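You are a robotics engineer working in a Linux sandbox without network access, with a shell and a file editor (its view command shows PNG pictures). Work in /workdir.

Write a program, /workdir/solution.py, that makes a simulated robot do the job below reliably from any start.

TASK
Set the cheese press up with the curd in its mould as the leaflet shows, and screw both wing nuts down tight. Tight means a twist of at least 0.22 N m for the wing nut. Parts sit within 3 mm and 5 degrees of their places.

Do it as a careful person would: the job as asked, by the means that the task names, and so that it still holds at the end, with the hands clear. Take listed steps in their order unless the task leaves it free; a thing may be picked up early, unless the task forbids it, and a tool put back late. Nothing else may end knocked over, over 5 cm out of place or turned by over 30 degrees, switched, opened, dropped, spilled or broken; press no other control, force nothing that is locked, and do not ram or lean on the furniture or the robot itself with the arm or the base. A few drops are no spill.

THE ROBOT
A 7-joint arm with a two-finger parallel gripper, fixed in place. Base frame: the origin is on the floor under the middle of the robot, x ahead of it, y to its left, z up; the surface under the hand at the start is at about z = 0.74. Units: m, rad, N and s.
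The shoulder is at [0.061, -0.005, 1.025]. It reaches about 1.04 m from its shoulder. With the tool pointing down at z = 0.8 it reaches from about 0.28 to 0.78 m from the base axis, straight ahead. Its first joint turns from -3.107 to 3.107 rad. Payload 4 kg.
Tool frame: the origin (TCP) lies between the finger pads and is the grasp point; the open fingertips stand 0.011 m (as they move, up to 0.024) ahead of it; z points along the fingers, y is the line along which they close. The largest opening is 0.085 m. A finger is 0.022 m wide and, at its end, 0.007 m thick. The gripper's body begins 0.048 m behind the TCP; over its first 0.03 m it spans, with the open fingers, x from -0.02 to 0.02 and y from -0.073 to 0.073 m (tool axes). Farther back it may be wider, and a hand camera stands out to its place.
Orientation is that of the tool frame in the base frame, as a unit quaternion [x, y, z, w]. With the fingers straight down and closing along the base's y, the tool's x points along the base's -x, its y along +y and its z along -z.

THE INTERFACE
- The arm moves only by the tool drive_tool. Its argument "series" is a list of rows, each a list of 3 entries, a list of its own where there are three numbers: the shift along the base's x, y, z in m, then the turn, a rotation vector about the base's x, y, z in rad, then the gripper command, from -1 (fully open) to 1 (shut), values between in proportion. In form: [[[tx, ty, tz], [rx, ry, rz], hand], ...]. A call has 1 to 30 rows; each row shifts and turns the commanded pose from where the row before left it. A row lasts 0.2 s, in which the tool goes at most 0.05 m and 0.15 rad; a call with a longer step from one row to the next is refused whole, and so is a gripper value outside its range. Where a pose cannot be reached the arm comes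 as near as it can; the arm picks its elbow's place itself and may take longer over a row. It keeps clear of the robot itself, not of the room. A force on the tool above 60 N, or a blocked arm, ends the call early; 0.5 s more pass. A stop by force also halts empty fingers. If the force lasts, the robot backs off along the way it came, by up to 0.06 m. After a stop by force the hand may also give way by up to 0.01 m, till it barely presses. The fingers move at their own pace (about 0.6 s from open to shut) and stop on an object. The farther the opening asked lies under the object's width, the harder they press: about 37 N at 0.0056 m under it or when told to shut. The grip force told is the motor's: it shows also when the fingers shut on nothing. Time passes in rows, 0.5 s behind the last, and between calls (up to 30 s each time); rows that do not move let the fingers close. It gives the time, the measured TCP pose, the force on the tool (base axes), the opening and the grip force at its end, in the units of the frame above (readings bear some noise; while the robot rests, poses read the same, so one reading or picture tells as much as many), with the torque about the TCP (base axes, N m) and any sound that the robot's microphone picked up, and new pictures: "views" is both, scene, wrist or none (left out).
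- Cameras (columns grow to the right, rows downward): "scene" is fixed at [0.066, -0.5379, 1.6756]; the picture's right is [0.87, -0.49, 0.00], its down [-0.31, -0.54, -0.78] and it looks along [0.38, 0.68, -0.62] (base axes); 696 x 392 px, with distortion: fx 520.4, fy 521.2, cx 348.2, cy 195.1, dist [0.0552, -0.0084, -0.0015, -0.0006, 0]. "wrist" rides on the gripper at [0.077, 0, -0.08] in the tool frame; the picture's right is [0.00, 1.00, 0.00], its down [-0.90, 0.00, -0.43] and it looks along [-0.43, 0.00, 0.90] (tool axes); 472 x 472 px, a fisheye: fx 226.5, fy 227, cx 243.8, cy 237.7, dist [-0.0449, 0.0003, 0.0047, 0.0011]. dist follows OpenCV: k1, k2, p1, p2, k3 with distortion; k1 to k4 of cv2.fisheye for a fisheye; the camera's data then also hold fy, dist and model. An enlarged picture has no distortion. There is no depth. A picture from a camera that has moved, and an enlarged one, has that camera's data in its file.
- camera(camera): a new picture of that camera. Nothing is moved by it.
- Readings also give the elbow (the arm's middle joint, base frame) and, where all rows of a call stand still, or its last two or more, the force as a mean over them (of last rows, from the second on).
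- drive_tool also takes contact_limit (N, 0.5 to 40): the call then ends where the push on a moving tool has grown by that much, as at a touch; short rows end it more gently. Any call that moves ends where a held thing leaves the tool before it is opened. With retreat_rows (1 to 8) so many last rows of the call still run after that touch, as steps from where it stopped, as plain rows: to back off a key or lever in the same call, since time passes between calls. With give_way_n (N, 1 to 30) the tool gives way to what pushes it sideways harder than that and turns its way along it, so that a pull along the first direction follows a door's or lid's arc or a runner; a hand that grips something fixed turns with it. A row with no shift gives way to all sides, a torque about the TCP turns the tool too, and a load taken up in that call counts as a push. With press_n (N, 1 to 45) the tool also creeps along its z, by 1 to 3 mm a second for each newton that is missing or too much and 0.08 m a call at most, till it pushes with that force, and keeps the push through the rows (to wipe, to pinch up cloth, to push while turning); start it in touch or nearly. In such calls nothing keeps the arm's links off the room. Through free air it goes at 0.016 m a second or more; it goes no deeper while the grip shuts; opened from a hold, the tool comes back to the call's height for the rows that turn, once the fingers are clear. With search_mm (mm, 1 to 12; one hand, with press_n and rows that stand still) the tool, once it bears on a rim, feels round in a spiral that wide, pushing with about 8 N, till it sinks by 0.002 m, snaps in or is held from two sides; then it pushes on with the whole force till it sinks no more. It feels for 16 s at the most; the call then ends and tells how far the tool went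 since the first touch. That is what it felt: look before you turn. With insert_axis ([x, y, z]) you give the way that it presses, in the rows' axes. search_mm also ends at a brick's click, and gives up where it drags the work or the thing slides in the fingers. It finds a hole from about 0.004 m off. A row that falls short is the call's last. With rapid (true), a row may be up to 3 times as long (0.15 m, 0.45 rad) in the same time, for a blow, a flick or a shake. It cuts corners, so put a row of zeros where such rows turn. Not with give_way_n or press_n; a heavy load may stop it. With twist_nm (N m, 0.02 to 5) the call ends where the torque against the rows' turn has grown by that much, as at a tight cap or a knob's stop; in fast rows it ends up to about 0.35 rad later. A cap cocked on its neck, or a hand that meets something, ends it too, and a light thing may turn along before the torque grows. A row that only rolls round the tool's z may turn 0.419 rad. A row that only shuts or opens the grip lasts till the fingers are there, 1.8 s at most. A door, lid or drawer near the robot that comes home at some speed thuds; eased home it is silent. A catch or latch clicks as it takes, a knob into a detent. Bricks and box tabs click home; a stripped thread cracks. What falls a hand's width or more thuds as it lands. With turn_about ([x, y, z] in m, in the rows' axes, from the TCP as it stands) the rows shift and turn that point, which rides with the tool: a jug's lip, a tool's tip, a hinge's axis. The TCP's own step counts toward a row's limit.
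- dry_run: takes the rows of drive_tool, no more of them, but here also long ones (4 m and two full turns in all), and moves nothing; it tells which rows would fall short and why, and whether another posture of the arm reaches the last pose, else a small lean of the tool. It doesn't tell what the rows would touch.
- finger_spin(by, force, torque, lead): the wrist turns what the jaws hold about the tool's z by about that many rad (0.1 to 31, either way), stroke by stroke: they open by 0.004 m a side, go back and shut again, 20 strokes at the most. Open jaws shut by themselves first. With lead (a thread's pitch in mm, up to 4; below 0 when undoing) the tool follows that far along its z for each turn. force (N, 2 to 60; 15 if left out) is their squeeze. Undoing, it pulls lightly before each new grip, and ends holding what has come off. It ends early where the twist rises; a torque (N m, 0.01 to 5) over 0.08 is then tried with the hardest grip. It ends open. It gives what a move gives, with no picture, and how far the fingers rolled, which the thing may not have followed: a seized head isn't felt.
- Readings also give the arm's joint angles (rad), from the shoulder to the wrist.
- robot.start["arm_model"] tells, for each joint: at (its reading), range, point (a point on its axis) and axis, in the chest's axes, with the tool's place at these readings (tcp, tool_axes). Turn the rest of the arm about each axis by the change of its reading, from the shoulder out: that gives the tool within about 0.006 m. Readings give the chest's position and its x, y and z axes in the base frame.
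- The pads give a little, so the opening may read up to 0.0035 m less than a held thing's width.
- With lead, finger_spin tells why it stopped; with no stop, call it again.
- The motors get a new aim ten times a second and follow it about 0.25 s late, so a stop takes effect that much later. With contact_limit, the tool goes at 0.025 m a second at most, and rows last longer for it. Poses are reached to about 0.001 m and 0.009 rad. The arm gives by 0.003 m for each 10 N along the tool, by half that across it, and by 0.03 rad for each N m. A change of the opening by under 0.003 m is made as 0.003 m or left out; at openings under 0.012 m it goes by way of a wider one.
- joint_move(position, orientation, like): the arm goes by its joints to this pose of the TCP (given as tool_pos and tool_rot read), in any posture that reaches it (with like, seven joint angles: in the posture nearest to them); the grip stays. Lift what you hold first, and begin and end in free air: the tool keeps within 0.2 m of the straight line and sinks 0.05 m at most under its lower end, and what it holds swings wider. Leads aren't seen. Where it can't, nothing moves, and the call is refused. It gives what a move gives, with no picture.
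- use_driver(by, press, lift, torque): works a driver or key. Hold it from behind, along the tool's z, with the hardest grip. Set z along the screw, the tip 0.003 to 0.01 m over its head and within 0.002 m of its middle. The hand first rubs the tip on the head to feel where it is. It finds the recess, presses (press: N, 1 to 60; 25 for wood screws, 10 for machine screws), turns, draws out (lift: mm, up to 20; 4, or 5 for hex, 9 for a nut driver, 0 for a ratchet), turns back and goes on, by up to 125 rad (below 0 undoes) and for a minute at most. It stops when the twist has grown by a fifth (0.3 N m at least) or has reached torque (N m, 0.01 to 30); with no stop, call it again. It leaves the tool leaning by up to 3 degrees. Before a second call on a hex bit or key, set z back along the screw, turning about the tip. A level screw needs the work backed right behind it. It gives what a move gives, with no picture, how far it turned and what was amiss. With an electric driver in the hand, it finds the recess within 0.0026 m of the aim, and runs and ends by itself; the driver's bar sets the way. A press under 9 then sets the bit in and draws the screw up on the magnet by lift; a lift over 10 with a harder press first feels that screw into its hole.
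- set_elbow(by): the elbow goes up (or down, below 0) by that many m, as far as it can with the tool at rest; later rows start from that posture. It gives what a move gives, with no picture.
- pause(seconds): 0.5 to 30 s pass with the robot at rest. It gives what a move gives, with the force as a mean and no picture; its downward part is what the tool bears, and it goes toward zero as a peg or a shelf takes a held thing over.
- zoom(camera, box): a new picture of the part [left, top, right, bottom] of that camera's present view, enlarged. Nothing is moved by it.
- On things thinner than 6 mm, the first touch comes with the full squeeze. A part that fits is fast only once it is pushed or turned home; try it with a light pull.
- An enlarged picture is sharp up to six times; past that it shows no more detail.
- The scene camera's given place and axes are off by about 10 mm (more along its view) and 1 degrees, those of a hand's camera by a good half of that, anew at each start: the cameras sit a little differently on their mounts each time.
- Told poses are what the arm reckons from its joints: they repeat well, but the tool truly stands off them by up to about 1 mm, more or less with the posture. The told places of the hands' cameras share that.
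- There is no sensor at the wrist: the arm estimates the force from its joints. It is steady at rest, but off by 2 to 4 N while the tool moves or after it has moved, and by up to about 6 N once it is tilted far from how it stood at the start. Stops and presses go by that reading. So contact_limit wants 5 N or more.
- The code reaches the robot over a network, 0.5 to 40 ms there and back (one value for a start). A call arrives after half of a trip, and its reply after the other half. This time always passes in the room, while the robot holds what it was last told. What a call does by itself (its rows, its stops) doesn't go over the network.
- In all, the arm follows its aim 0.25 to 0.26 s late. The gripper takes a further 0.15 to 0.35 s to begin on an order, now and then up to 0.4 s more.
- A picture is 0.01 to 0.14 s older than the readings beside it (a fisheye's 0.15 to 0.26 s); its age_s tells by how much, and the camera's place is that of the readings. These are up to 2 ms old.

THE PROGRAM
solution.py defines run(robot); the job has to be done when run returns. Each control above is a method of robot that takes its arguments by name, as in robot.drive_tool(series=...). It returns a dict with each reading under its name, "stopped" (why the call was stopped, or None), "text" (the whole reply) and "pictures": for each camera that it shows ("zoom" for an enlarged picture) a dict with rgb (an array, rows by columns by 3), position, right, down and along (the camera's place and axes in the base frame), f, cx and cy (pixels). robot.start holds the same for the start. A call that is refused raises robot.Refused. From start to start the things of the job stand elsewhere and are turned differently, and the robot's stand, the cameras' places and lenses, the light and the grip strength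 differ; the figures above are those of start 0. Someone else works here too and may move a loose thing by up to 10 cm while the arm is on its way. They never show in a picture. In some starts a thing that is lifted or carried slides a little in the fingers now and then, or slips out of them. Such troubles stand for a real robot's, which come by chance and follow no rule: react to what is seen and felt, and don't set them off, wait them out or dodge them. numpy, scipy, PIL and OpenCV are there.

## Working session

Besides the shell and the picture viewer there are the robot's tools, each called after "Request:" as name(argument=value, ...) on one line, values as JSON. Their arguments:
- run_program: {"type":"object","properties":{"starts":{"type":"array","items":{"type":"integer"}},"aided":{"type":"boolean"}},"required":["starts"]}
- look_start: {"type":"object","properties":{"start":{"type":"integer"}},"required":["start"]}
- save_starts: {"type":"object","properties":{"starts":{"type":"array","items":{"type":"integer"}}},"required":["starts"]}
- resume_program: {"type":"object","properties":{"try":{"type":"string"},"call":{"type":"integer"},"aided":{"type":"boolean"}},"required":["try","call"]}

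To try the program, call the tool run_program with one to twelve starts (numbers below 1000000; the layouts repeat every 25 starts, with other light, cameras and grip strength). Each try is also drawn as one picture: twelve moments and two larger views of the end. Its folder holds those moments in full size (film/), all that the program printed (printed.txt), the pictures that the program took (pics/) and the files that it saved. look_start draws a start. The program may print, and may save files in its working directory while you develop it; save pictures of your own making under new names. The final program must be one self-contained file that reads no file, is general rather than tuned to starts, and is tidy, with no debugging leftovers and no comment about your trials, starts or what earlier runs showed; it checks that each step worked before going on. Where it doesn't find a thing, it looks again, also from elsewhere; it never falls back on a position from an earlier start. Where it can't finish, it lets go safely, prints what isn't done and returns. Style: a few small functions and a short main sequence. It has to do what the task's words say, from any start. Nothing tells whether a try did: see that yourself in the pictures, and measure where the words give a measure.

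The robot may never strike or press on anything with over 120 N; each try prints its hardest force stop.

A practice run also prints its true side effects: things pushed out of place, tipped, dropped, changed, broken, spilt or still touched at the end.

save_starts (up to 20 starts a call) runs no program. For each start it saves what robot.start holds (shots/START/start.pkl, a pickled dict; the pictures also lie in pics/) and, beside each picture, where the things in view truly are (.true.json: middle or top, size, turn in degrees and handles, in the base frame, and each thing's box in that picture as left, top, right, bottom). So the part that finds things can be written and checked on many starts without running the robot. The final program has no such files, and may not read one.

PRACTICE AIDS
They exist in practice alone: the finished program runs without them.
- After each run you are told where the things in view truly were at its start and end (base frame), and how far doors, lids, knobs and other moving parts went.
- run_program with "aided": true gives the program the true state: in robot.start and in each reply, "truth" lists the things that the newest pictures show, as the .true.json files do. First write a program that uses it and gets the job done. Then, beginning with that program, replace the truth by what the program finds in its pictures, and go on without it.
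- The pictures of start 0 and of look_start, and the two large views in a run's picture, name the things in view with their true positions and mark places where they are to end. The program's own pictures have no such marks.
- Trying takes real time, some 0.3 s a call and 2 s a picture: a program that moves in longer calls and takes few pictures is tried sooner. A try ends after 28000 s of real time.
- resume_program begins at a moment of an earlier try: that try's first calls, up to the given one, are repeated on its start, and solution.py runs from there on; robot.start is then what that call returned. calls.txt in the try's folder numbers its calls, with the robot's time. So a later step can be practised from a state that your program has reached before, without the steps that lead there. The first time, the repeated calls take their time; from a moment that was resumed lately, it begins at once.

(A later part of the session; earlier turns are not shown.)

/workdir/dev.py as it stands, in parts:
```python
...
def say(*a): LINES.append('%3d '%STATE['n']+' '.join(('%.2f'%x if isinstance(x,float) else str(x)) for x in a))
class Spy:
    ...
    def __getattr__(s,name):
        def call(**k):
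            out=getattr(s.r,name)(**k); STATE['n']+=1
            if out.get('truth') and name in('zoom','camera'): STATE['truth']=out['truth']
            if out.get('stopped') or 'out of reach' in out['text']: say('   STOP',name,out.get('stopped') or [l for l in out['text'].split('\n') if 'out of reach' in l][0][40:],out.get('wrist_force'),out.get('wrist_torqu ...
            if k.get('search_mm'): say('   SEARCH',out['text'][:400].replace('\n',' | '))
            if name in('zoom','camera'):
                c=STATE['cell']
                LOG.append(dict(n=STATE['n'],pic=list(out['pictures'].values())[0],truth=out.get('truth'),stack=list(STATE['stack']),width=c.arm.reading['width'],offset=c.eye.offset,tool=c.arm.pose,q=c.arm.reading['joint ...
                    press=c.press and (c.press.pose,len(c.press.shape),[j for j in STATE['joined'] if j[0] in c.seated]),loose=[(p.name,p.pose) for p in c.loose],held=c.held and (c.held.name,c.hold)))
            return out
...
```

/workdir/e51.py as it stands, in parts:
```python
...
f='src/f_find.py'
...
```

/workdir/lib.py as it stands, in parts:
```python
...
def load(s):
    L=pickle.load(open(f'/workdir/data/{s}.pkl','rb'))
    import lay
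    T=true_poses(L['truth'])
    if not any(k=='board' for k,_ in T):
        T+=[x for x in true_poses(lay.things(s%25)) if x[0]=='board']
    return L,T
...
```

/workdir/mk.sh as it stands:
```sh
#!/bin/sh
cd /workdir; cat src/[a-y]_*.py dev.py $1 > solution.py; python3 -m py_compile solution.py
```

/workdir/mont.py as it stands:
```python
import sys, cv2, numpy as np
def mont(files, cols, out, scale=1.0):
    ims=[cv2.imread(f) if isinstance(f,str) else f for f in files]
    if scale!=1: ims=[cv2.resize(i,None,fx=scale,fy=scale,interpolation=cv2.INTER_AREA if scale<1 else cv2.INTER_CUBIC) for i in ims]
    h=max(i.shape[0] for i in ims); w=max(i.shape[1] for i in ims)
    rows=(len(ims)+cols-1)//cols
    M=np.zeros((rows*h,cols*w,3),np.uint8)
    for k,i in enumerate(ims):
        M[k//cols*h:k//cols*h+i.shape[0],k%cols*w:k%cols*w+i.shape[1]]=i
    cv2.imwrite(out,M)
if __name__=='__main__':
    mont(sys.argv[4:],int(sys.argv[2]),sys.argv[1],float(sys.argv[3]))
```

View /tmp/m18.png

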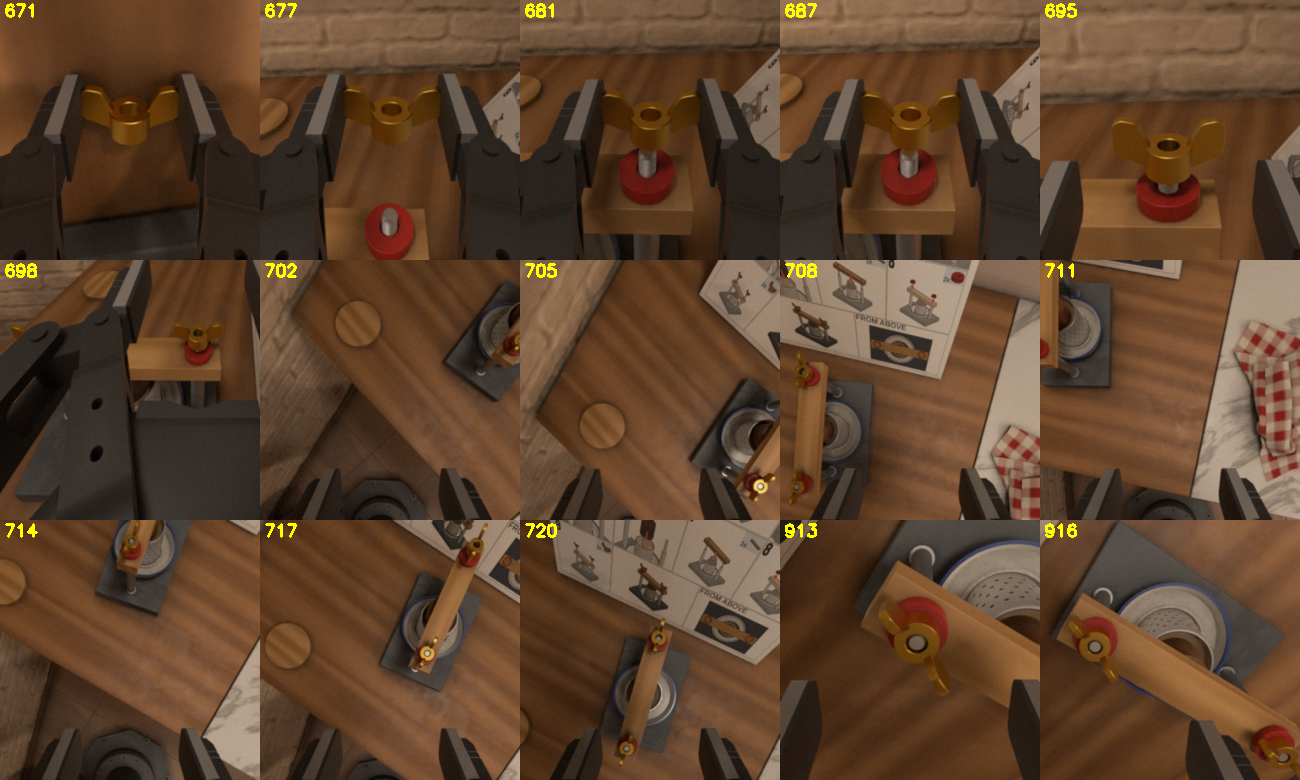

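View /tmp/m15.png

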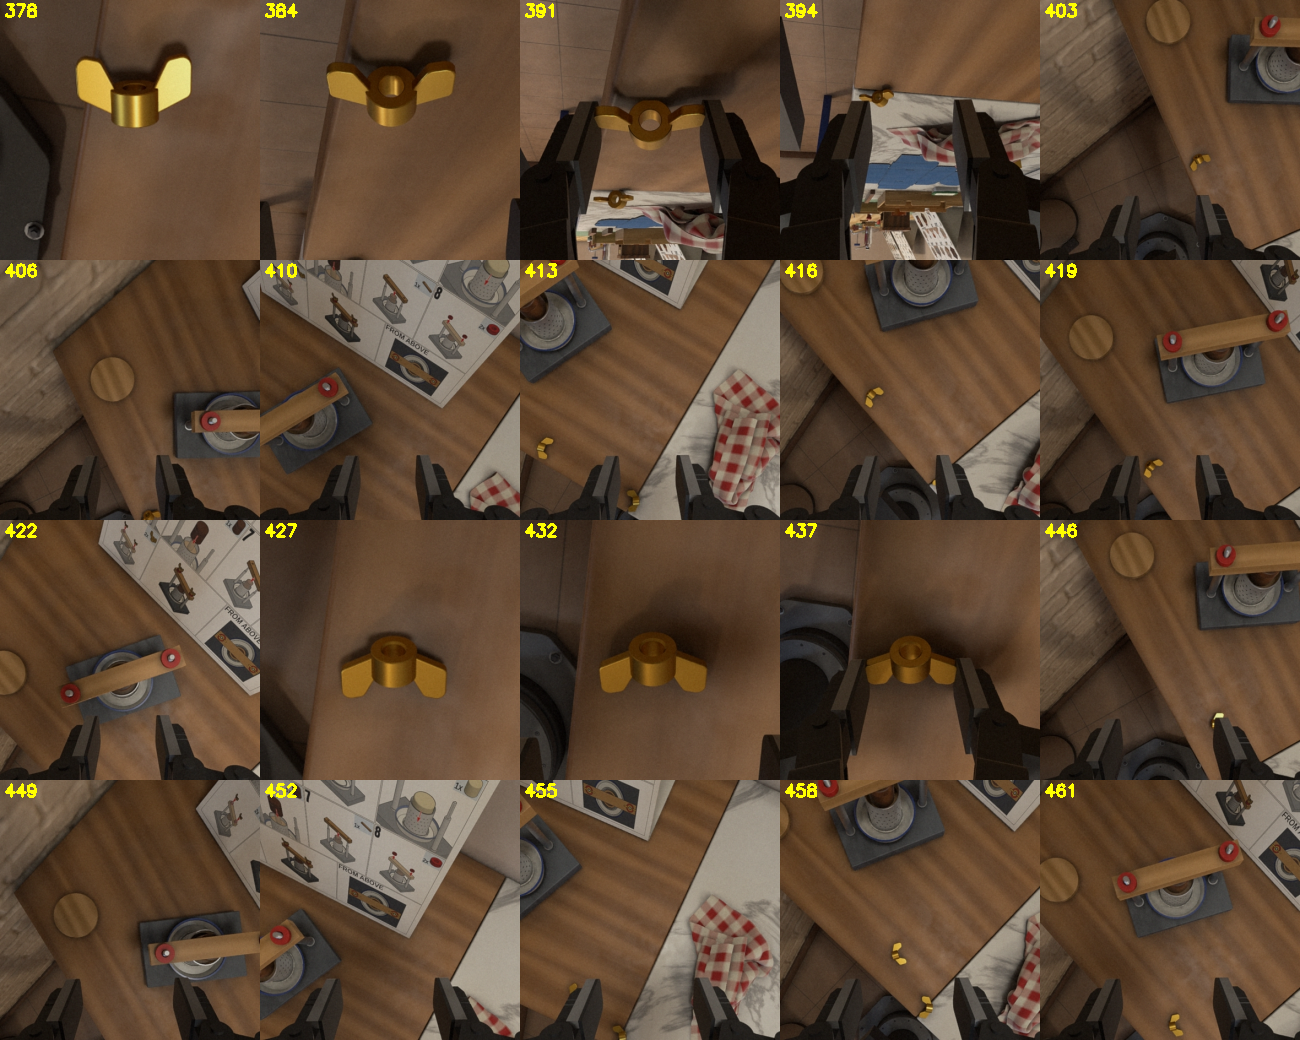

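Request:
run_program(starts=[19,20,21,22,23,24])

```text
start 19: the program ran to its end; ended at 1297 s after 775 calls; force stops 0; side effects: none; picture: runs/054_start19/film.png
truly, at the start (base frame, m): press base middle [0.56, 0.419, 0.816], turned -92.0 degrees; whey dish middle [0.598, 0.634, 0.751], turned 74.0 degrees; cheese mould middle [0.481, 0.602, 0.77], turned -86.0 degrees; curd middle [0.42, 0.494, 0.759], turned -18.0 degrees; follower disc middle [0.639, 0.271, 0.758], turned -82.0 degrees; pusher block middle [0.544, 0.244, 0.758], turned -93.0 degrees; press bar middle [0.391, 0.295, 0.749], turned 98.0 degrees; thick washer middle [0.661, 0.453, 0.744], turned -28.0 degrees; thick washer middle [0.421, 0.432, 0.744], turned 167.0 degrees; wing nut middle [0.452, 0.313, 0.748], turned -105.0 degrees; wing nut middle [0.627, 0.172, 0.748], turned -144.0 degrees; tea towel middle [0.52, -0.007, 0.76], its own corners [[0.36, -0.019, 0.741], [0.51, -0.069, 0.741], [0.615, 0.078, 0.741], [0.563, 0.039, 0.768]], 20% lying open
truly, at the end (base frame, m): press base middle [0.56, 0.418, 0.816], turned -93.0 degrees; whey dish middle [0.559, 0.418, 0.773], turned -3.0 degrees; cheese mould middle [0.56, 0.418, 0.799], turned -40.0 degrees; follower disc middle [0.56, 0.418, 0.825], turned -85.0 degrees; pusher block middle [0.56, 0.418, 0.837], turned -7.0 degrees; press bar middle [0.56, 0.418, 0.864], turned 87.0 degrees; thick washer middle [0.556, 0.347, 0.877], turned 14.0 degrees; thick washer middle [0.565, 0.49, 0.877], turned -105.0 degrees; wing nut middle [0.556, 0.346, 0.892], turned -175.0 degrees; wing nut middle [0.564, 0.49, 0.892], turned 73.0 degrees; cheese press leaflet middle [0.797, 0.415, 0.873], turned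 -92.0 degrees; curd board middle [0.383, 0.6, 0.744], turned 90.0 degrees
the arm stopped: stopped in row 30: the arm was blocked; the commanded pose is now the measured one; trying again
The press is set up and both wing nuts are tight.

start 20: the program ran to its end; ended at 1273 s after 765 calls; force stops 0; side effects: none; picture: runs/054_start20/film.png
truly, at the start (base frame, m): press base middle [0.542, 0.374, 0.816], turned -143.0 degrees; whey dish middle [0.61, 0.566, 0.751], turned -90.0 degrees; cheese mould middle [0.506, 0.591, 0.77], turned -86.0 degrees; curd middle [0.391, 0.604, 0.767], turned -141.0 degrees; follower disc middle [0.621, 0.218, 0.758], turned -67.0 degrees; pusher block middle [0.598, 0.117, 0.758], turned -92.0 degrees; press bar middle [0.357, 0.393, 0.749], turned 79.0 degrees; thick washer middle [0.382, 0.209, 0.744], turned 6.0 degrees; thick washer middle [0.419, 0.132, 0.744], turned -81.0 degrees; wing nut middle [0.314, 0.145, 0.748], turned 145.0 degrees; wing nut middle [0.513, 0.172, 0.748], turned 131.0 degrees; curd board middle [0.414, 0.574, 0.744], turned 89.0 degrees
truly, at the end (base frame, m): press base middle [0.543, 0.373, 0.816], turned -143.0 degrees; whey dish middle [0.542, 0.373, 0.773], turned -23.0 degrees; cheese mould middle [0.543, 0.373, 0.799], turned -123.0 degrees; follower disc middle [0.543, 0.373, 0.825], turned 45.0 degrees; pusher block middle [0.543, 0.374, 0.837], turned -84.0 degrees; press bar middle [0.543, 0.373, 0.864], turned 37.0 degrees; thick washer middle [0.486, 0.33, 0.877], turned 88.0 degrees; thick washer middle [0.601, 0.417, 0.877], turned -165.0 degrees; wing nut middle [0.6, 0.416, 0.892], turned 44.0 degrees; wing nut middle [0.485, 0.33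, 0.892], turned -163.0 degrees; cheese press leaflet middle [0.787, 0.382, 0.873], turned -92.0 degrees; curd board middle [0.414, 0.574, 0.744], turned 89.0 degrees
truly, parts that move: blue mailer left inner wall turns from 90 (shut) to 0 (open) degrees: -0 at the start, -0 to -0 on the way, -0 at the end
The press is set up and both wing nuts are tight.

start 21: the program ran to its end; ended at 1458 s after 845 calls; force stops 0; side effects: none; picture: runs/054_start21/film.png
truly, at the start (base frame, m): press base middle [0.573, 0.309, 0.816], turned 104.0 degrees; whey dish middle [0.618, 0.52, 0.751], turned -87.0 degrees; cheese mould middle [0.5, 0.492, 0.77], turned -73.0 degrees; curd middle [0.446, 0.413, 0.759], turned 3.0 degrees; follower disc middle [0.625, 0.097, 0.758], turned -88.0 degrees; pusher block middle [0.415, 0.113, 0.758], turned -62.0 degrees; press bar middle [0.359, 0.337, 0.749], turned -93.0 degrees; thick washer middle [0.323, 0.155, 0.744], turned -134.0 degrees; thick washer middle [0.453, 0.246, 0.744], turned -103.0 degrees; wing nut middle [0.526, 0.101, 0.748], turned 91.0 degrees; wing nut middle [0.556, 0.039, 0.748], turned -122.0 degrees; tea towel middle [0.52, -0.107, 0.76], its own corners [[0.36, -0.119, 0.741], [0.51, -0.169, 0.741], [0.615, -0.022, 0.741], [0.563, -0.061, 0.768]], 20% lying open; curd board middle [0.383, 0.5, 0.744], turned 90.0 degrees; cheese press leaflet middle [0.797, 0.33, 0.873], turned -90.0 degrees
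truly, at the end (base frame, m): press base middle [0.573, 0.309, 0.816], turned 104.0 degrees; whey dish middle [0.572, 0.308, 0.773], turned -149.0 degrees; cheese mould middle [0.573, 0.308, 0.799], turned -118.0 degrees; curd middle [0.573, 0.306, 0.788], turned 96.0 degrees; follower disc middle [0.572, 0.308, 0.825], turned 32.0 degrees; pusher block middle [0.573, 0.308, 0.837], turned 57.0 degrees; press bar middle [0.573, 0.308, 0.864], turned -77.0 degrees; thick washer middle [0.556, 0.378, 0.877], turned -31.0 degrees; thick washer middle [0.59, 0.238, 0.877], turned 30.0 degrees; wing nut middle [0.59, 0.239, 0.892], turned 171.0 degrees; wing nut middle [0.556, 0.379, 0.892], turned -10.0 degrees; cheese press leaflet middle [0.797, 0.33, 0.873], turned -90.0 degrees; curd board middle [0.383, 0.5, 0.744], turned 90.0 degrees
truly, parts that move: blue mailer left outer wall turns from 90 (shut) to 0 (open) degrees: -0 at the start, -0 to -0 on the way, -0 at the end; blue mailer left back ear turns from 90 (shut) to 0 (open) degrees: 0 at the start, 0 to 0 on the way, 0 at the end
the arm stopped: stopped in row 28: the arm was blocked; the commanded pose is now the measured one; trying again
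the nut does not sit right; trying again
The press is set up and both wing nuts are tight.

start 22: the program ran to its end; ended at 1748 s after 963 calls; force stops 0; side effects: none; picture: runs/054_start22/film.png
truly, at the start (base frame, m): press base middle [0.556, 0.277, 0.816], turned -90.0 degrees; whey dish middle [0.591, 0.529, 0.751], turned 153.0 degrees; cheese mould middle [0.467, 0.554, 0.77], turned -11.0 degrees; curd middle [0.348, 0.534, 0.759], turned -7.0 degrees; follower disc middle [0.66, 0.17, 0.758], turned 87.0 degrees; pusher block middle [0.61, 0.097, 0.758], turned -1.0 degrees; press bar middle [0.341, 0.284, 0.749], turned -85.0 degrees; thick washer middle [0.518, 0.099, 0.744], turned -155.0 degrees; thick washer middle [0.614, 0.014, 0.744], turned 63.0 degrees; wing nut middle [0.382, 0.083, 0.748], turned 68.0 degrees; wing nut middle [0.443, 0.259, 0.748], turned -45.0 degrees; curd board middle [0.383, 0.45, 0.744], turned 90.0 degrees
truly, at the end (base frame, m): press base middle [0.556, 0.277, 0.816], turned -90.0 degrees; whey dish middle [0.557, 0.277, 0.773], turned -129.0 degrees; cheese mould middle [0.556, 0.277, 0.799], turned 21.0 degrees; follower disc middle [0.556, 0.278, 0.825], turned 162.0 degrees; pusher block middle [0.556, 0.278, 0.837], turned 13.0 degrees; press bar middle [0.555, 0.276, 0.864], turned 90.0 degrees; thick washer middle [0.555, 0.205, 0.877], turned 9.0 degrees; thick washer middle [0.556, 0.349, 0.877], turned 92.0 degrees; wing nut middle [0.555, 0.205, 0.892], turned -170.0 degrees; wing nut middle [0.556, 0.349, 0.892], turned -171.0 degrees; cheese press leaflet middle [0.801, 0.299, 0.873], turned -90.0 degrees; curd board middle [0.383, 0.45, 0.744], turned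 90.0 degrees
the dish has left the fingers; trying again
the pusher has left the fingers; trying again
the nut has left the fingers; trying again
The press is set up and both wing nuts are tight.

start 23: the program ran to its end; ended at 1332 s after 795 calls; force stops 0; side effects: none; picture: runs/054_start23/film.png
truly, at the start (base frame, m): press base middle [0.514, 0.342, 0.816], turned 39.0 degrees; whey dish middle [0.555, 0.616, 0.751], turned 134.0 degrees; cheese mould middle [0.432, 0.602, 0.77], turned -91.0 degrees; curd middle [0.329, 0.62, 0.759], turned 59.0 degrees; follower disc middle [0.331, 0.128, 0.758], turned 43.0 degrees; pusher block middle [0.358, 0.21, 0.758], turned -82.0 degrees; press bar middle [0.303, 0.343, 0.749], turned -92.0 degrees; thick washer middle [0.607, 0.197, 0.744], turned -141.0 degrees; thick washer middle [0.601, 0.142, 0.744], turned -126.0 degrees; wing nut middle [0.365, 0.307, 0.748], turned -76.0 degrees; wing nut middle [0.44, 0.163, 0.748], turned 50.0 degrees; curd board middle [0.333, 0.55, 0.744], turned 90.0 degrees
truly, at the end (base frame, m): press base middle [0.514, 0.342, 0.816], turned 39.0 degrees; whey dish middle [0.514, 0.343, 0.773], turned 158.0 degrees; cheese mould middle [0.513, 0.343, 0.799], turned -114.0 degrees; follower disc middle [0.514, 0.344, 0.825], turned 67.0 degrees; pusher block middle [0.513, 0.344, 0.837], turned 1.0 degrees; press bar middle [0.515, 0.343, 0.864], turned -141.0 degrees; thick washer middle [0.458, 0.298, 0.877], turned -73.0 degrees; thick washer middle [0.571, 0.387, 0.877], turned 169.0 degrees; wing nut middle [0.458, 0.298, 0.892], turned -169.0 degrees; wing nut middle [0.57, 0.387, 0.892], turned 178.0 degrees; cheese press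 leaflet middle [0.747, 0.38, 0.873], turned -90.0 degrees; curd board middle [0.333, 0.55, 0.744], turned 90.0 degrees
the arm stopped: out of reach; trying again
the arm stopped: out of reach; trying again
the arm stopped: out of reach; trying again
The press is set up and both wing nuts are tight.

start 24: the program ran to its end; ended at 1374 s after 797 calls; force stops 0; side effects: none; picture: runs/054_start24/film.png
truly, at the start (base frame, m): press base middle [0.556, 0.38, 0.816], turned -93.0 degrees; whey dish middle [0.603, 0.609, 0.751], turned 118.0 degrees; cheese mould middle [0.482, 0.524, 0.77], turned -4.0 degrees; curd middle [0.471, 0.634, 0.759], turned 94.0 degrees; follower disc middle [0.583, 0.187, 0.758], turned 76.0 degrees; pusher block middle [0.393, 0.131, 0.758], turned -176.0 degrees; press bar middle [0.402, 0.382, 0.749], turned 103.0 degrees; thick washer middle [0.663, 0.325, 0.744], turned 171.0 degrees; thick washer middle [0.576, 0.111, 0.744], turned 37.0 degrees; wing nut middle [0.323, 0.392, 0.748], turned -27.0 degrees; wing nut middle [0.503, 0.22, 0.748], turned 79.0 degrees; tea towel middle [0.52, -0.057, 0.76], its own corners [[0.36, -0.069, 0.741], [0.51, -0.119, 0.741], [0.615, 0.028, 0.741], [0.563, -0.011, 0.768]], 20% lying open; blue mailer left inner wall middle [0.459, -0.253, 0.741], turned to -0.0 degrees (shut 90.0, open 0.0); fudge box middle [0.635, -0.245, 0.75], turned -2.0 degrees; blue mailer left wall top middle [0.459, -0.288, 0.741], turned to -0.0 degrees (shut 90.0, open 0.0); blue mailer left outer wall middle [0.459, -0.324, 0.741], turned to -0.0 degrees (shut 90.0, open 0.0)
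truly, at the end (base frame, m): press base middle [0.556, 0.38, 0.816], turned -93.0 degrees; whey dish middle [0.556, 0.381, 0.773], turned 70.0 degrees; cheese mould middle [0.556, 0.381, 0.799], turned -61.0 degrees; follower disc middle [0.557, 0.381, 0.825], turned 163.0 degrees; pusher block middle [0.557, 0.38, 0.837], turned -58.0 degrees; press bar middle [0.557, 0.381, 0.864], turned 87.0 degrees; thick washer middle [0.553, 0.308, 0.877], turned -162.0 degrees; thick washer middle [0.559, 0.452, 0.877], turned 64.0 degrees; wing nut middle [0.56, 0.452, 0.892], turned 69.0 degrees; wing nut middle [0.552, 0.308, 0.892], turned -169.0 degrees; cheese press leaflet middle [0.801, 0.398, 0.873], turned -91.0 degrees; curd board middle [0.383, 0.55, 0.744], turned 90.0 degrees
truly, parts that move: blue mailer left inner wall turns from 90 (shut) to 0 (open) degrees: -0 at the start, -0 to -0 on the way, -0 at the end; blue mailer left wall top turns from 90 (shut) to 0 (open) degrees: -0 at the start, -0 to -0 on the way, -0 at the end; blue mailer left outer wall turns from 90 (shut) to 0 (open) degrees: -0 at the start, -0 to -0 on the way, -0 at the end
The press is set up and both wing nuts are tight.
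```

```bash
cd /workdir && md5sum solution.py && cp solution.py final_054.py && for r in 19 21 23; do echo "== $r"; cat runs/054_start$r/printed.txt | cut -c1-150; ls runs/054_start$r/film | tr '\n' ' '; echo; done; sed -n 70,120p dev.py | cut -c1-260
```

```text
7c2ce1c3abfa5cb0ad7651754393906c  solution.py
== 19
the arm stopped: stopped in row 30: the arm was blocked; the commanded pose is now the measured one; trying again
The press is set up and both wing nuts are tight.
00_0s.png 01_37s.png 02_90s.png 03_161s.png 04_228s.png 05_319s.png 06_447s.png 07_616s.png 08_807s.png 09_992s.png 10_1165s.png 11_1297s.png 
== 21
the arm stopped: stopped in row 28: the arm was blocked; the commanded pose is now the measured one; trying again
the nut does not sit right; trying again
The press is set up and both wing nuts are tight.
00_0s.png 01_35s.png 02_92s.png 03_141s.png 04_234s.png 05_331s.png 06_509s.png 07_704s.png 08_876s.png 09_1024s.png 10_1290s.png 11_1458s.png 
== 23
the arm stopped: out of reach; trying again
the arm stopped: out of reach; trying again
the arm stopped: out of reach; trying again
The press is set up and both wing nuts are tight.
00_0s.png 01_40s.png 02_90s.png 03_158s.png 04_229s.png 05_322s.png 06_447s.png 07_620s.png 08_818s.png 09_1010s.png 10_1180s.png 11_1332s.png 
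watch('feel_for_table',lambda c,o,t:say('  felt %.1f'%((c.arm.pose-t)[2,3]*1e3)))
watch('stroke',lambda c,o,f,y,e:(lambda tw:(o[1] or len(tw)>13) and say('  stroke',float(y-e),float(o[0]-e),o[1],' '.join(tw)))(STATE.pop('tw',[])))
_follow=Arm.follow
def follow(a,p,**k):
    o=_follow(a,p,**k)
    if 'twist_nm' in k: STATE.setdefault('tw',[]).append('%.1f/%.2f/%.0f'%(a.reading['gripper_force'],a.reading['wrist_torque'][2],a.reading['width']*1e3))
    return o
Arm.follow=follow
watch('push',lambda c,o,p:say('DRAG',p.name,p.place*1e3,'%.0f/%.0f'%deg(c.arm.aim)))
watch('run_down',lambda c,o,*a:say('  ran down',o,[(t['centre'],t['yaw']) for t in STATE['truth'] if t['name'] in('wing nut','press base')]))
watch('inspect',lambda c,o,p,s:say('  seat',STATE['score'],float(off_colour(p.name,p.pose,p.views)),(p.place-s[:3,3])*1e3,err(p),'press',err(c.press)))
watch('regroup',lambda c,o:say('regroup',np.array(c.arm.reading['joint angles'])))
watch('join',lambda c,o,p:STATE.__setitem__('joined',[j for j in STATE['joined'] if j[0]!=p.name or p.name in('nut','washer')]+[(p.name,c.press.shape[-1].pose)])); watch('check_knocked'); watch('screw'); watch('install')
_run=run
def run(robot):
    t=time.process_time()
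    try: _run(Spy(robot))
    except Trouble as e: print('GAVE UP',e)
    except Exception: say(traceback.format_exc()); print(traceback.format_exc()[-300:])
    open('log.txt','w').write('\n'.join(LINES)+'\n'); pickle.dump(dict(log=LOG,room=STATE['cell'].room),open('log.pkl','wb'))
    print('cpu %.0f'%(time.process_time()-t))
```

```bash
cd /workdir && grep -l "blocked" runs/*/log.txt runs/*/printed.txt 2>/dev/null | tr '\n' ' '; echo; grep -H "blocked" runs/04*/log.txt runs/05*/log.txt 2>/dev/null | cut -c1-260 | head -20; echo; grep -c "out of reach" runs/04[3-9]*/log.txt runs/05*/log.txt | grep -v ':0'
```

```text
runs/037_start54/log.txt runs/037_start55/log.txt runs/044_start101/log.txt runs/046_start130/log.txt runs/037_start54/printed.txt runs/037_start55/printed.txt runs/044_start101/printed.txt runs/046_start130/printed.txt runs/054_start19/printed.txt runs/054_start21/printed.txt 
runs/044_start101/log.txt:601    STOP drive_tool stopped in row 3: the arm was blocked; the commanded pose is now the measured one [1.8, -1.2, 1.5] [0.31, 0.26, 0.11]
runs/044_start101/log.txt:601 !! put the arm stopped: stopped in row 3: the arm was blocked; the commanded pose is now the measured one 0.76  []
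runs/046_start130/log.txt:846    STOP drive_tool stopped in row 11: the arm was blocked; the commanded pose is now the measured one [-0.8, 0.4, 0.7] [-0.09, 0.1, -0.04]
runs/046_start130/log.txt:846 !! install the arm stopped: stopped in row 11: the arm was blocked; the commanded pose is now the measured one 0.82  []
```

```bash
cd /workdir && python3 - <<'E'
s=open('dev.py').read()
s=s.replace("            if k.get('search_mm')","""            if 'blocked' in (out.get('stopped') or '') or 'out of reach' in out['text']:
                say('   WHERE',[f.name for f in traceback.extract_stack()[-9:-1]],STATE['stack'],'rows',len(k.get('series',[])),out['text'].replace('\\n',' | ')[:900]); STATE.setdefault('stops',[]).append((STATE['n'],k,STATE.get('before'),{a:b for a,b in out.items() if a not in('pictures','truth')}))
                pickle.dump(STATE['stops'],open('stops.pkl','wb'))
                if 'blocked' in (out.get('stopped') or ''): cv2.imwrite('stop%d.png'%STATE['n'],s.r.camera(camera='scene')['pictures']['scene']['rgb'][...,::-1])
            if 'joint angles' in out: STATE['before']={a:b for a,b in out.items() if a not in('pictures','truth')}
            if k.get('search_mm')""",1)
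open('dev.py','w').write(s)
E
./mk.sh
```

```text
(no output)
```

Request:
run_program(starts=[19,21,23], aided=true)

```text
start 19: the program ran to its end; ended at 1265 s after 777 calls; force stops 0; side effects: none; picture: runs/055_start19/film.png
truly, at the start (base frame, m): press base middle [0.56, 0.419, 0.816], turned -92.0 degrees; whey dish middle [0.598, 0.634, 0.751], turned 74.0 degrees; cheese mould middle [0.481, 0.602, 0.77], turned -86.0 degrees; curd middle [0.42, 0.494, 0.759], turned -18.0 degrees; follower disc middle [0.639, 0.271, 0.758], turned -82.0 degrees; pusher block middle [0.544, 0.244, 0.758], turned -93.0 degrees; press bar middle [0.391, 0.295, 0.749], turned 98.0 degrees; thick washer middle [0.661, 0.453, 0.744], turned -28.0 degrees; thick washer middle [0.421, 0.432, 0.744], turned 167.0 degrees; wing nut middle [0.452, 0.313, 0.748], turned -105.0 degrees; wing nut middle [0.627, 0.172, 0.748], turned -144.0 degrees; tea towel middle [0.52, -0.007, 0.76], its own corners [[0.36, -0.019, 0.741], [0.51, -0.069, 0.741], [0.615, 0.078, 0.741], [0.563, 0.039, 0.768]], 20% lying open
truly, at the end (base frame, m): press base middle [0.56, 0.418, 0.816], turned -92.0 degrees; whey dish middle [0.56, 0.419, 0.773], turned -2.0 degrees; cheese mould middle [0.56, 0.419, 0.799], turned 134.0 degrees; follower disc middle [0.56, 0.418, 0.825], turned -83.0 degrees; pusher block middle [0.561, 0.418, 0.837], turned -170.0 degrees; press bar middle [0.56, 0.419, 0.864], turned 88.0 degrees; thick washer middle [0.557, 0.347, 0.877], turned 15.0 degrees; thick washer middle [0.563, 0.49, 0.877], turned -104.0 degrees; wing nut middle [0.557, 0.346, 0.892], turned -171.0 degrees; wing nut middle [0.563, 0.49, 0.892],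 turned 71.0 degrees; cheese press leaflet middle [0.797, 0.415, 0.873], turned -92.0 degrees; curd board middle [0.383, 0.6, 0.744], turned 90.0 degrees
the arm stopped: stopped in row 30: the arm was blocked; the commanded pose is now the measured one; trying again
The press is set up and both wing nuts are tight.
cpu 96

start 21: the program ran to its end; ended at 1302 s after 777 calls; force stops 0; side effects: none; picture: runs/055_start21/film.png
truly, at the start (base frame, m): press base middle [0.573, 0.309, 0.816], turned 104.0 degrees; whey dish middle [0.618, 0.52, 0.751], turned -87.0 degrees; cheese mould middle [0.5, 0.492, 0.77], turned -73.0 degrees; curd middle [0.446, 0.413, 0.759], turned 3.0 degrees; follower disc middle [0.625, 0.097, 0.758], turned -88.0 degrees; pusher block middle [0.415, 0.113, 0.758], turned -62.0 degrees; press bar middle [0.359, 0.337, 0.749], turned -93.0 degrees; thick washer middle [0.323, 0.155, 0.744], turned -134.0 degrees; thick washer middle [0.453, 0.246, 0.744], turned -103.0 degrees; wing nut middle [0.526, 0.101, 0.748], turned 91.0 degrees; wing nut middle [0.556, 0.039, 0.748], turned -122.0 degrees; tea towel middle [0.52, -0.107, 0.76], its own corners [[0.36, -0.119, 0.741], [0.51, -0.169, 0.741], [0.615, -0.022, 0.741], [0.563, -0.061, 0.768]], 20% lying open; curd board middle [0.383, 0.5, 0.744], turned 90.0 degrees; cheese press leaflet middle [0.797, 0.33, 0.873], turned -90.0 degrees
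truly, at the end (base frame, m): press base middle [0.573, 0.309, 0.816], turned 104.0 degrees; whey dish middle [0.572, 0.31, 0.773], turned -147.0 degrees; cheese mould middle [0.573, 0.309, 0.799], turned 62.0 degrees; follower disc middle [0.573, 0.309, 0.825], turned 31.0 degrees; pusher block middle [0.574, 0.308, 0.837], turned -63.0 degrees; press bar middle [0.574, 0.308, 0.864], turned -76.0 degrees; thick washer middle [0.556, 0.378, 0.877], turned -31.0 degrees; thick washer middle [0.59, 0.239, 0.877], turned 75.0 degrees; wing nut middle [0.59, 0.239, 0.892], turned 170.0 degrees; wing nut middle [0.556, 0.379, 0.892], turned -178.0 degrees; cheese press leaflet middle [0.797, 0.33, 0.873], turned -90.0 degrees; curd board middle [0.383, 0.5, 0.744], turned 90.0 degrees
truly, parts that move: blue mailer left outer wall turns from 90 (shut) to 0 (open) degrees: -0 at the start, -0 to -0 on the way, -0 at the end; blue mailer left back ear turns from 90 (shut) to 0 (open) degrees: 0 at the start, 0 to 0 on the way, 0 at the end
the arm stopped: stopped in row 6: the arm was blocked; the commanded pose is now the measured one; trying again
The press is set up and both wing nuts are tight.
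cpu 95

start 23: the program ran to its end; ended at 1285 s after 787 calls; force stops 0; side effects: none; picture: runs/055_start23/film.png
truly, at the start (base frame, m): press base middle [0.514, 0.342, 0.816], turned 39.0 degrees; whey dish middle [0.555, 0.616, 0.751], turned 134.0 degrees; cheese mould middle [0.432, 0.602, 0.77], turned -91.0 degrees; curd middle [0.329, 0.62, 0.759], turned 59.0 degrees; follower disc middle [0.331, 0.128, 0.758], turned 43.0 degrees; pusher block middle [0.358, 0.21, 0.758], turned -82.0 degrees; press bar middle [0.303, 0.343, 0.749], turned -92.0 degrees; thick washer middle [0.607, 0.197, 0.744], turned -141.0 degrees; thick washer middle [0.601, 0.142, 0.744], turned -126.0 degrees; wing nut middle [0.365, 0.307, 0.748], turned -76.0 degrees; wing nut middle [0.44, 0.163, 0.748], turned 50.0 degrees; curd board middle [0.333, 0.55, 0.744], turned 90.0 degrees
truly, at the end (base frame, m): press base middle [0.514, 0.343, 0.816], turned 38.0 degrees; whey dish middle [0.514, 0.342, 0.773], turned 158.0 degrees; cheese mould middle [0.514, 0.343, 0.799], turned -52.0 degrees; follower disc middle [0.514, 0.344, 0.825], turned 97.0 degrees; pusher block middle [0.514, 0.344, 0.837], turned 17.0 degrees; press bar middle [0.515, 0.343, 0.864], turned -142.0 degrees; thick washer middle [0.458, 0.298, 0.877], turned -103.0 degrees; thick washer middle [0.57, 0.388, 0.877], turned -147.0 degrees; wing nut middle [0.458, 0.298, 0.892], turned -169.0 degrees; wing nut middle [0.571, 0.387, 0.892], turned 175.0 degrees; cheese press leaflet middle [0.747, 0.38, 0.873], turned -90.0 degrees; curd board middle [0.333, 0.55, 0.744], turned 90.0 degrees
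the arm stopped: out of reach; trying again
the arm stopped: out of reach; trying again
the arm stopped: out of reach; trying again
the arm stopped: out of reach; trying again
The press is set up and both wing nuts are tight.
cpu 101
```

```bash
cd /workdir && for r in 19 21 23; do echo "== $r"; grep -B3 -A4 "WHERE" runs/055_start$r/log.txt | cut -c1-1000 | head -${N:-22}; ls runs/055_start$r/*.png; done
```

```text
== 19
566   hold 0.77 slid [ 0.1 -0.2  0.1] [ 0.   0.2 -0.3] err [-0.  -0.8  1.1] tilt 90/91
566   took w 42.1 g 32.6 [ 0.2  1.  -0.4  1.4  0.7  0.9  1.3]
569    STOP drive_tool stopped in row 30: the arm was blocked; the commanded pose is now the measured one [-0.2, -0.4, -1.5] [-0.12, -0.21, 0.1]
569    WHERE ['g', 'install', 'g', 'put', 'fly', 'drive', 'follow', 'follow'] ['install', 'put nut'] rows 30 time: 946.4 | tool_pos: [0.5776, 0.5862, 0.8259] | tool_rot: [0.804, -0.042, 0.575, 0.145] | wrist_force: [-0.2, -0.4, -1.5] | wrist_torque: [-0.12, -0.21, 0.1] | width: 0.0421 | gripper_force: 32.3 | joint angles: [1.293, 1.552, 0.354, 0.405, 0.946, 1.354, -1.689] | elbow: [0.1801, 0.4031, 1.0309] | joints allow a turn about the tool's z of: [1.396, -4.712] | the forearm leant on something, up to 18 N | chest position: [0.0001, 0.0001, 1.0249] | chest axes: [[1.0, 0.0, 0.0], [0.0, 1.0, 0.0], [0.0, 0.0, 1.0]] | stops so far: 1 | stopped in row 30: the arm was blocked; the commanded pose is now the measured one
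569 !! put the arm stopped: stopped in row 30: the arm was blocked; the commanded pose is now the measured one 0.77  []
573   hold 0.73 slid [1.1 0.3 0.8] [ 0.1 -0.8  0.1] err [0.9 0.5 0.4] tilt 1/1
573   line 0.69 [ -0.9  -0.7 -40. ] [-0.  -0.9  0. ]
577   hold 0.69 slid [0.3 0.  0.2] [-0.1 -0.1  0. ] err [ 0.9 -0.   1. ] tilt 0/0
runs/055_start19/film.png
runs/055_start19/stop569.png
== 21
565   hold 0.71 slid [-0.3 -0.2 -0.2] [ 0.3 -0.3  0.1] err [ 1.7 -0.   1.4] tilt 90/90
565   took w 42.1 g 21.4 [ 0.3  0.8 -0.2  2.1  1.8  0.6  0.4]
568    STOP drive_tool stopped in row 6: the arm was blocked; the commanded pose is now the measured one [-1.0, 1.0, 0.4] [0.07, 0.08, -0.08]
568    WHERE ['g', 'install', 'g', 'put', 'fly', 'drive', 'follow', 'follow'] ['install', 'put nut'] rows 30 time: 969.2 | tool_pos: [0.5065, 0.4746, 0.8236] | tool_rot: [0.267, 0.913, -0.089, 0.296] | wrist_force: [-1.0, 1.0, 0.4] | wrist_torque: [0.07, 0.08, -0.08] | width: 0.0421 | gripper_force: 22.3 | joint angles: [0.963, 1.1, -0.328, 0.997, 0.949, 1.339, 1.075] | elbow: [0.2781, 0.3039, 1.217] | joints allow a turn about the tool's z of: [5.061, -2.094] | the wrist leant on something, up to 34 N | chest position: [0.0001, 0.0, 1.0248] | chest axes: [[1.0, 0.0, 0.0], [0.0, 1.0, 0.0], [0.0, 0.0, 1.0]] | stops so far: 1 | stopped in row 6: the arm was blocked; the commanded pose is now the measured one
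568 !! put the arm stopped: stopped in row 6: the arm was blocked; the commanded pose is now the measured one 0.71  []
575   hold 0.78 slid [1.5 0.1 1.2] [-0.   0.2 -0.2] err [-0.3  0.6 -0.1] tilt 0/0
575   line 0.82 [ -1.3  -0.6 -32.7] [-0.4  0.1 -0. ]
579   hold 0.78 slid [-0.1 -0.2 -0. ] [-0.3  0.5 -0.2] err [-0.3  0.8  0.3] tilt 1/0
runs/055_start21/film.png
runs/055_start21/stop568.png
== 23
152   line 0.72 [  0.8   1.5 -68.8] [-0.1  0.1  0. ]
156   put 23/-2 [ 0.6  1.2 -0.   0.3  0.   2.  -0. ]
159    STOP drive_tool rm can: row 4 (row 4: joint 6 at its end (1 is at the shoulder); short by 0.027 m and 0.0 rad) [1.4, 1.2, 0.3] [0.08, 0.39, -0.17]
159    WHERE ['install', 'g', 'inspect', 'insist', 'rise', 'drive', 'follow', 'follow'] ['install', 'inspect curd'] rows 4 time: 267.4 | tool_pos: [0.5082, 0.3388, 0.964] | tool_rot: [0.934, 0.297, -0.187, 0.07] | wrist_force: [1.4, 1.2, 0.3] | wrist_torque: [0.08, 0.39, -0.17] | width: 0.0604 | gripper_force: 0.0 | joint angles: [0.644, 1.073, -0.026, 0.426, 0.03, 2.046, -0.038] | elbow: [0.3591, 0.2182, 1.2259] | out of reach, approached as far as the arm can: row 4 (row 4: joint 6 at its end (1 is at the shoulder); short by 0.027 m and 0.0 rad) | joints allow a turn about the tool's z of: [3.142, -3.142] | chest position: [0.0001, -0.0001, 1.0248] | chest axes: [[1.0, 0.0, 0.0], [0.0, 1.0, 0.0], [0.0, 0.0, 1.0]]
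160    STOP drive_tool rm can: row 1 (row 1: joint 6 at its end (1 is at the shoulder); short by 0.016 m and 0.0 rad) [0.7, 0.6, 0.3] [0.08, 0.26, -0.09]
160    WHERE ['install', 'g', 'inspect', 'insist', 'rise', 'drive', 'follow', 'follow'] ['install', 'inspect curd'] rows 1 time: 268.3 | tool_pos: [0.5057, 0.3364, 0.9745] | tool_rot: [0.934, 0.296, -0.186, 0.07] | wrist_force: [0.7, 0.6, 0.3] | wrist_torque: [0.08, 0.26, -0.09] | width: 0.0604 | gripper_force: 0.1 | joint angles: [0.644, 1.054, -0.026, 0.431, 0.03, 2.056, -0.038] | elbow: [0.3561, 0.2149, 1.2321] | out of reach, approached as far as the arm can: row 1 (row 1: joint 6 at its end (1 is at the shoulder); short by 0.016 m and 0.0 rad) | joints allow a turn about the tool's z of: [3.142, -3.142] | chest position: [0.0001, -0.0001, 1.0248] | chest axes: [[1.0, 0.0, 0.0], [0.0, 1.0, 0.0], [0.0, 0.0, 1.0]]
161    STOP drive_tool rm can: row 1 (row 1: joint 6 at its end (1 is at the shoulder); short by 0.008 m and 0.0 rad) [0.7, -0.5, -0.4] [0.02, 0.45, -0.26]
161    WHERE ['install', 'g', 'inspect', 'insist', 'rise', 'drive', 'follow', 'follow'] ['install', 'inspect curd'] rows 1 time: 269.0 | tool_pos: [0.504, 0.3348, 0.9801] | tool_rot: [0.935, 0.297, -0.184, 0.067] | wrist_force: [0.7, -0.5, -0.4] | wrist_torque: [0.02, 0.45, -0.26] | width: 0.0604 | gripper_force: 0.1 | joint angles: [0.641, 1.033, -0.03, 0.456, 0.028, 2.046, -0.037] | elbow: [0.3531, 0.212, 1.24] | out of reach, approached as far as the arm can: row 1 (row 1: joint 6 at its end (1 is at the shoulder); short by 0.008 m and 0.0 rad) | joints allow a turn about the tool's z of: [3.142, -3.142] | chest position: [0.0001, -0.0001, 1.0248] | chest axes: [[1.0, 0.0, 0.0], [0.0, 1.0, 0.0], [0.0, 0.0, 1.0]]
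162    STOP drive_tool rm can: row 1 (row 1: joint 6 at its end (1 is at the shoulder); short by 0.005 m and 0.0 rad) [0.9, -0.6, -1.2] [0.02, 0.43, -0.3]
162    WHERE ['install', 'g', 'inspect', 'insist', 'rise', 'drive', 'follow', 'follow'] ['install', 'inspect curd'] rows 1 time: 269.7 | tool_pos: [0.5027, 0.3345, 0.9869] | tool_rot: [0.935, 0.297, -0.183, 0.067] | wrist_force: [0.9, -0.6, -1.2] | wrist_torque: [0.02, 0.43, -0.3] | width: 0.0604 | gripper_force: 0.0 | joint angles: [0.641, 1.028, -0.03, 0.447, 0.028, 2.058, -0.038] | elbow: [0.352, 0.211, 1.2421] | out of reach, approached as far as the arm can: row 1 (row 1: joint 6 at its end (1 is at the shoulder); short by 0.005 m and 0.0 rad) | joints allow a turn about the tool's z of: [3.142, -3.142] | chest position: [0.0001, -0.0001, 1.0248] | chest axes: [[1.0, 0.0, 0.0], [0.0, 1.0, 0.0], [0.0, 0.0, 1.0]]
165   seat 0.75 0.04 [-0.7  0.2 -0.9] err [-0.1  0.2 -0.9] tilt 1/0 press err [ 0.5 -0.3  0. ] tilt 0/0
165 choose follower  err [1.3 0.4 0. ] tilt 0/0
165   plan follower price 6.29 take 10/-25 w 18
169   sight follower 0.80 moved 0.8 err [0.5 0.2 0.3] tilt 0/0
runs/055_start23/film.png
```

```bash
cd /workdir && python3 mont.py /tmp/m.png 2 1 runs/055_start19/stop569.png runs/055_start21/stop568.png; python3 - <<'E'
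import pickle,numpy as np
np.set_printoptions(precision=3,suppress=True,linewidth=170)
S=pickle.load(open('/workdir/shots/0/start.pkl','rb')) if __import__('os').path.exists('/workdir/shots/0/start.pkl') else None
print(S and S['arm_model']); print(S and list(S.keys()))
E
ls shots | tr '\n' ' '; grep -l "leant" runs/*/log.txt runs/*/printed.txt runs/*/calls.txt | tr '\n' ' '
```

```text
{'at': [0.10437, 0.40317, -0.59271, 1.52437, 0.23126, 1.28543, 2.41676], 'range': [[-3.05433, 3.05433], [-2.19911, 2.19911], [-3.05433, 3.05433], [0.03491, 2.53073], [-3.05433, 3.05433], [-2.04204, 2.04204], [-3.05433, 3.05433]], 'point': [[0.06, 0.0, -0.1284], [0.0606, -0.0053, 0.0], [0.1433, -0.0031, 0.1935], [0.2216, 0.0104, 0.3884], [0.3674, 0.148, 0.3309], [0.4434, 0.2155, 0.301], [0.4432, 0.2154, 0.1336]], 'axis': [[0.0, 0.0, 1.0], [-0.1042, 0.9946, 0.0], [-0.3902, -0.0409, -0.9198], [-0.5974, 0.7714, 0.2192], [-0.7179, -0.6362, 0.2824], [-0.6634, 0.7483, -0.0007], [0.0002, 0.0012, 1.0]], 'slides': [False, False, False, False, False, False, False], 'tcp': [0.4432, 0.2153, -0.0085], 'tool_axes': [[-1.0, -0.0006, 0.0002], [-0.0006, 1.0, -0.0012], [-0.0002, -0.0012, -1.0]]}
['stopped', 'text', 'time', 'tool_pos', 'tool_rot', 'wrist_force', 'wrist_torque', 'width', 'gripper_force', 'joint angles', 'elbow', 'chest position', 'chest axes', 'pictures', 'arm_model']
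0 1 10 11 12 2 3 32 34 35 4 5 55 6 7 8 9 runs/055_start19/log.txt runs/055_start21/log.txt 
```

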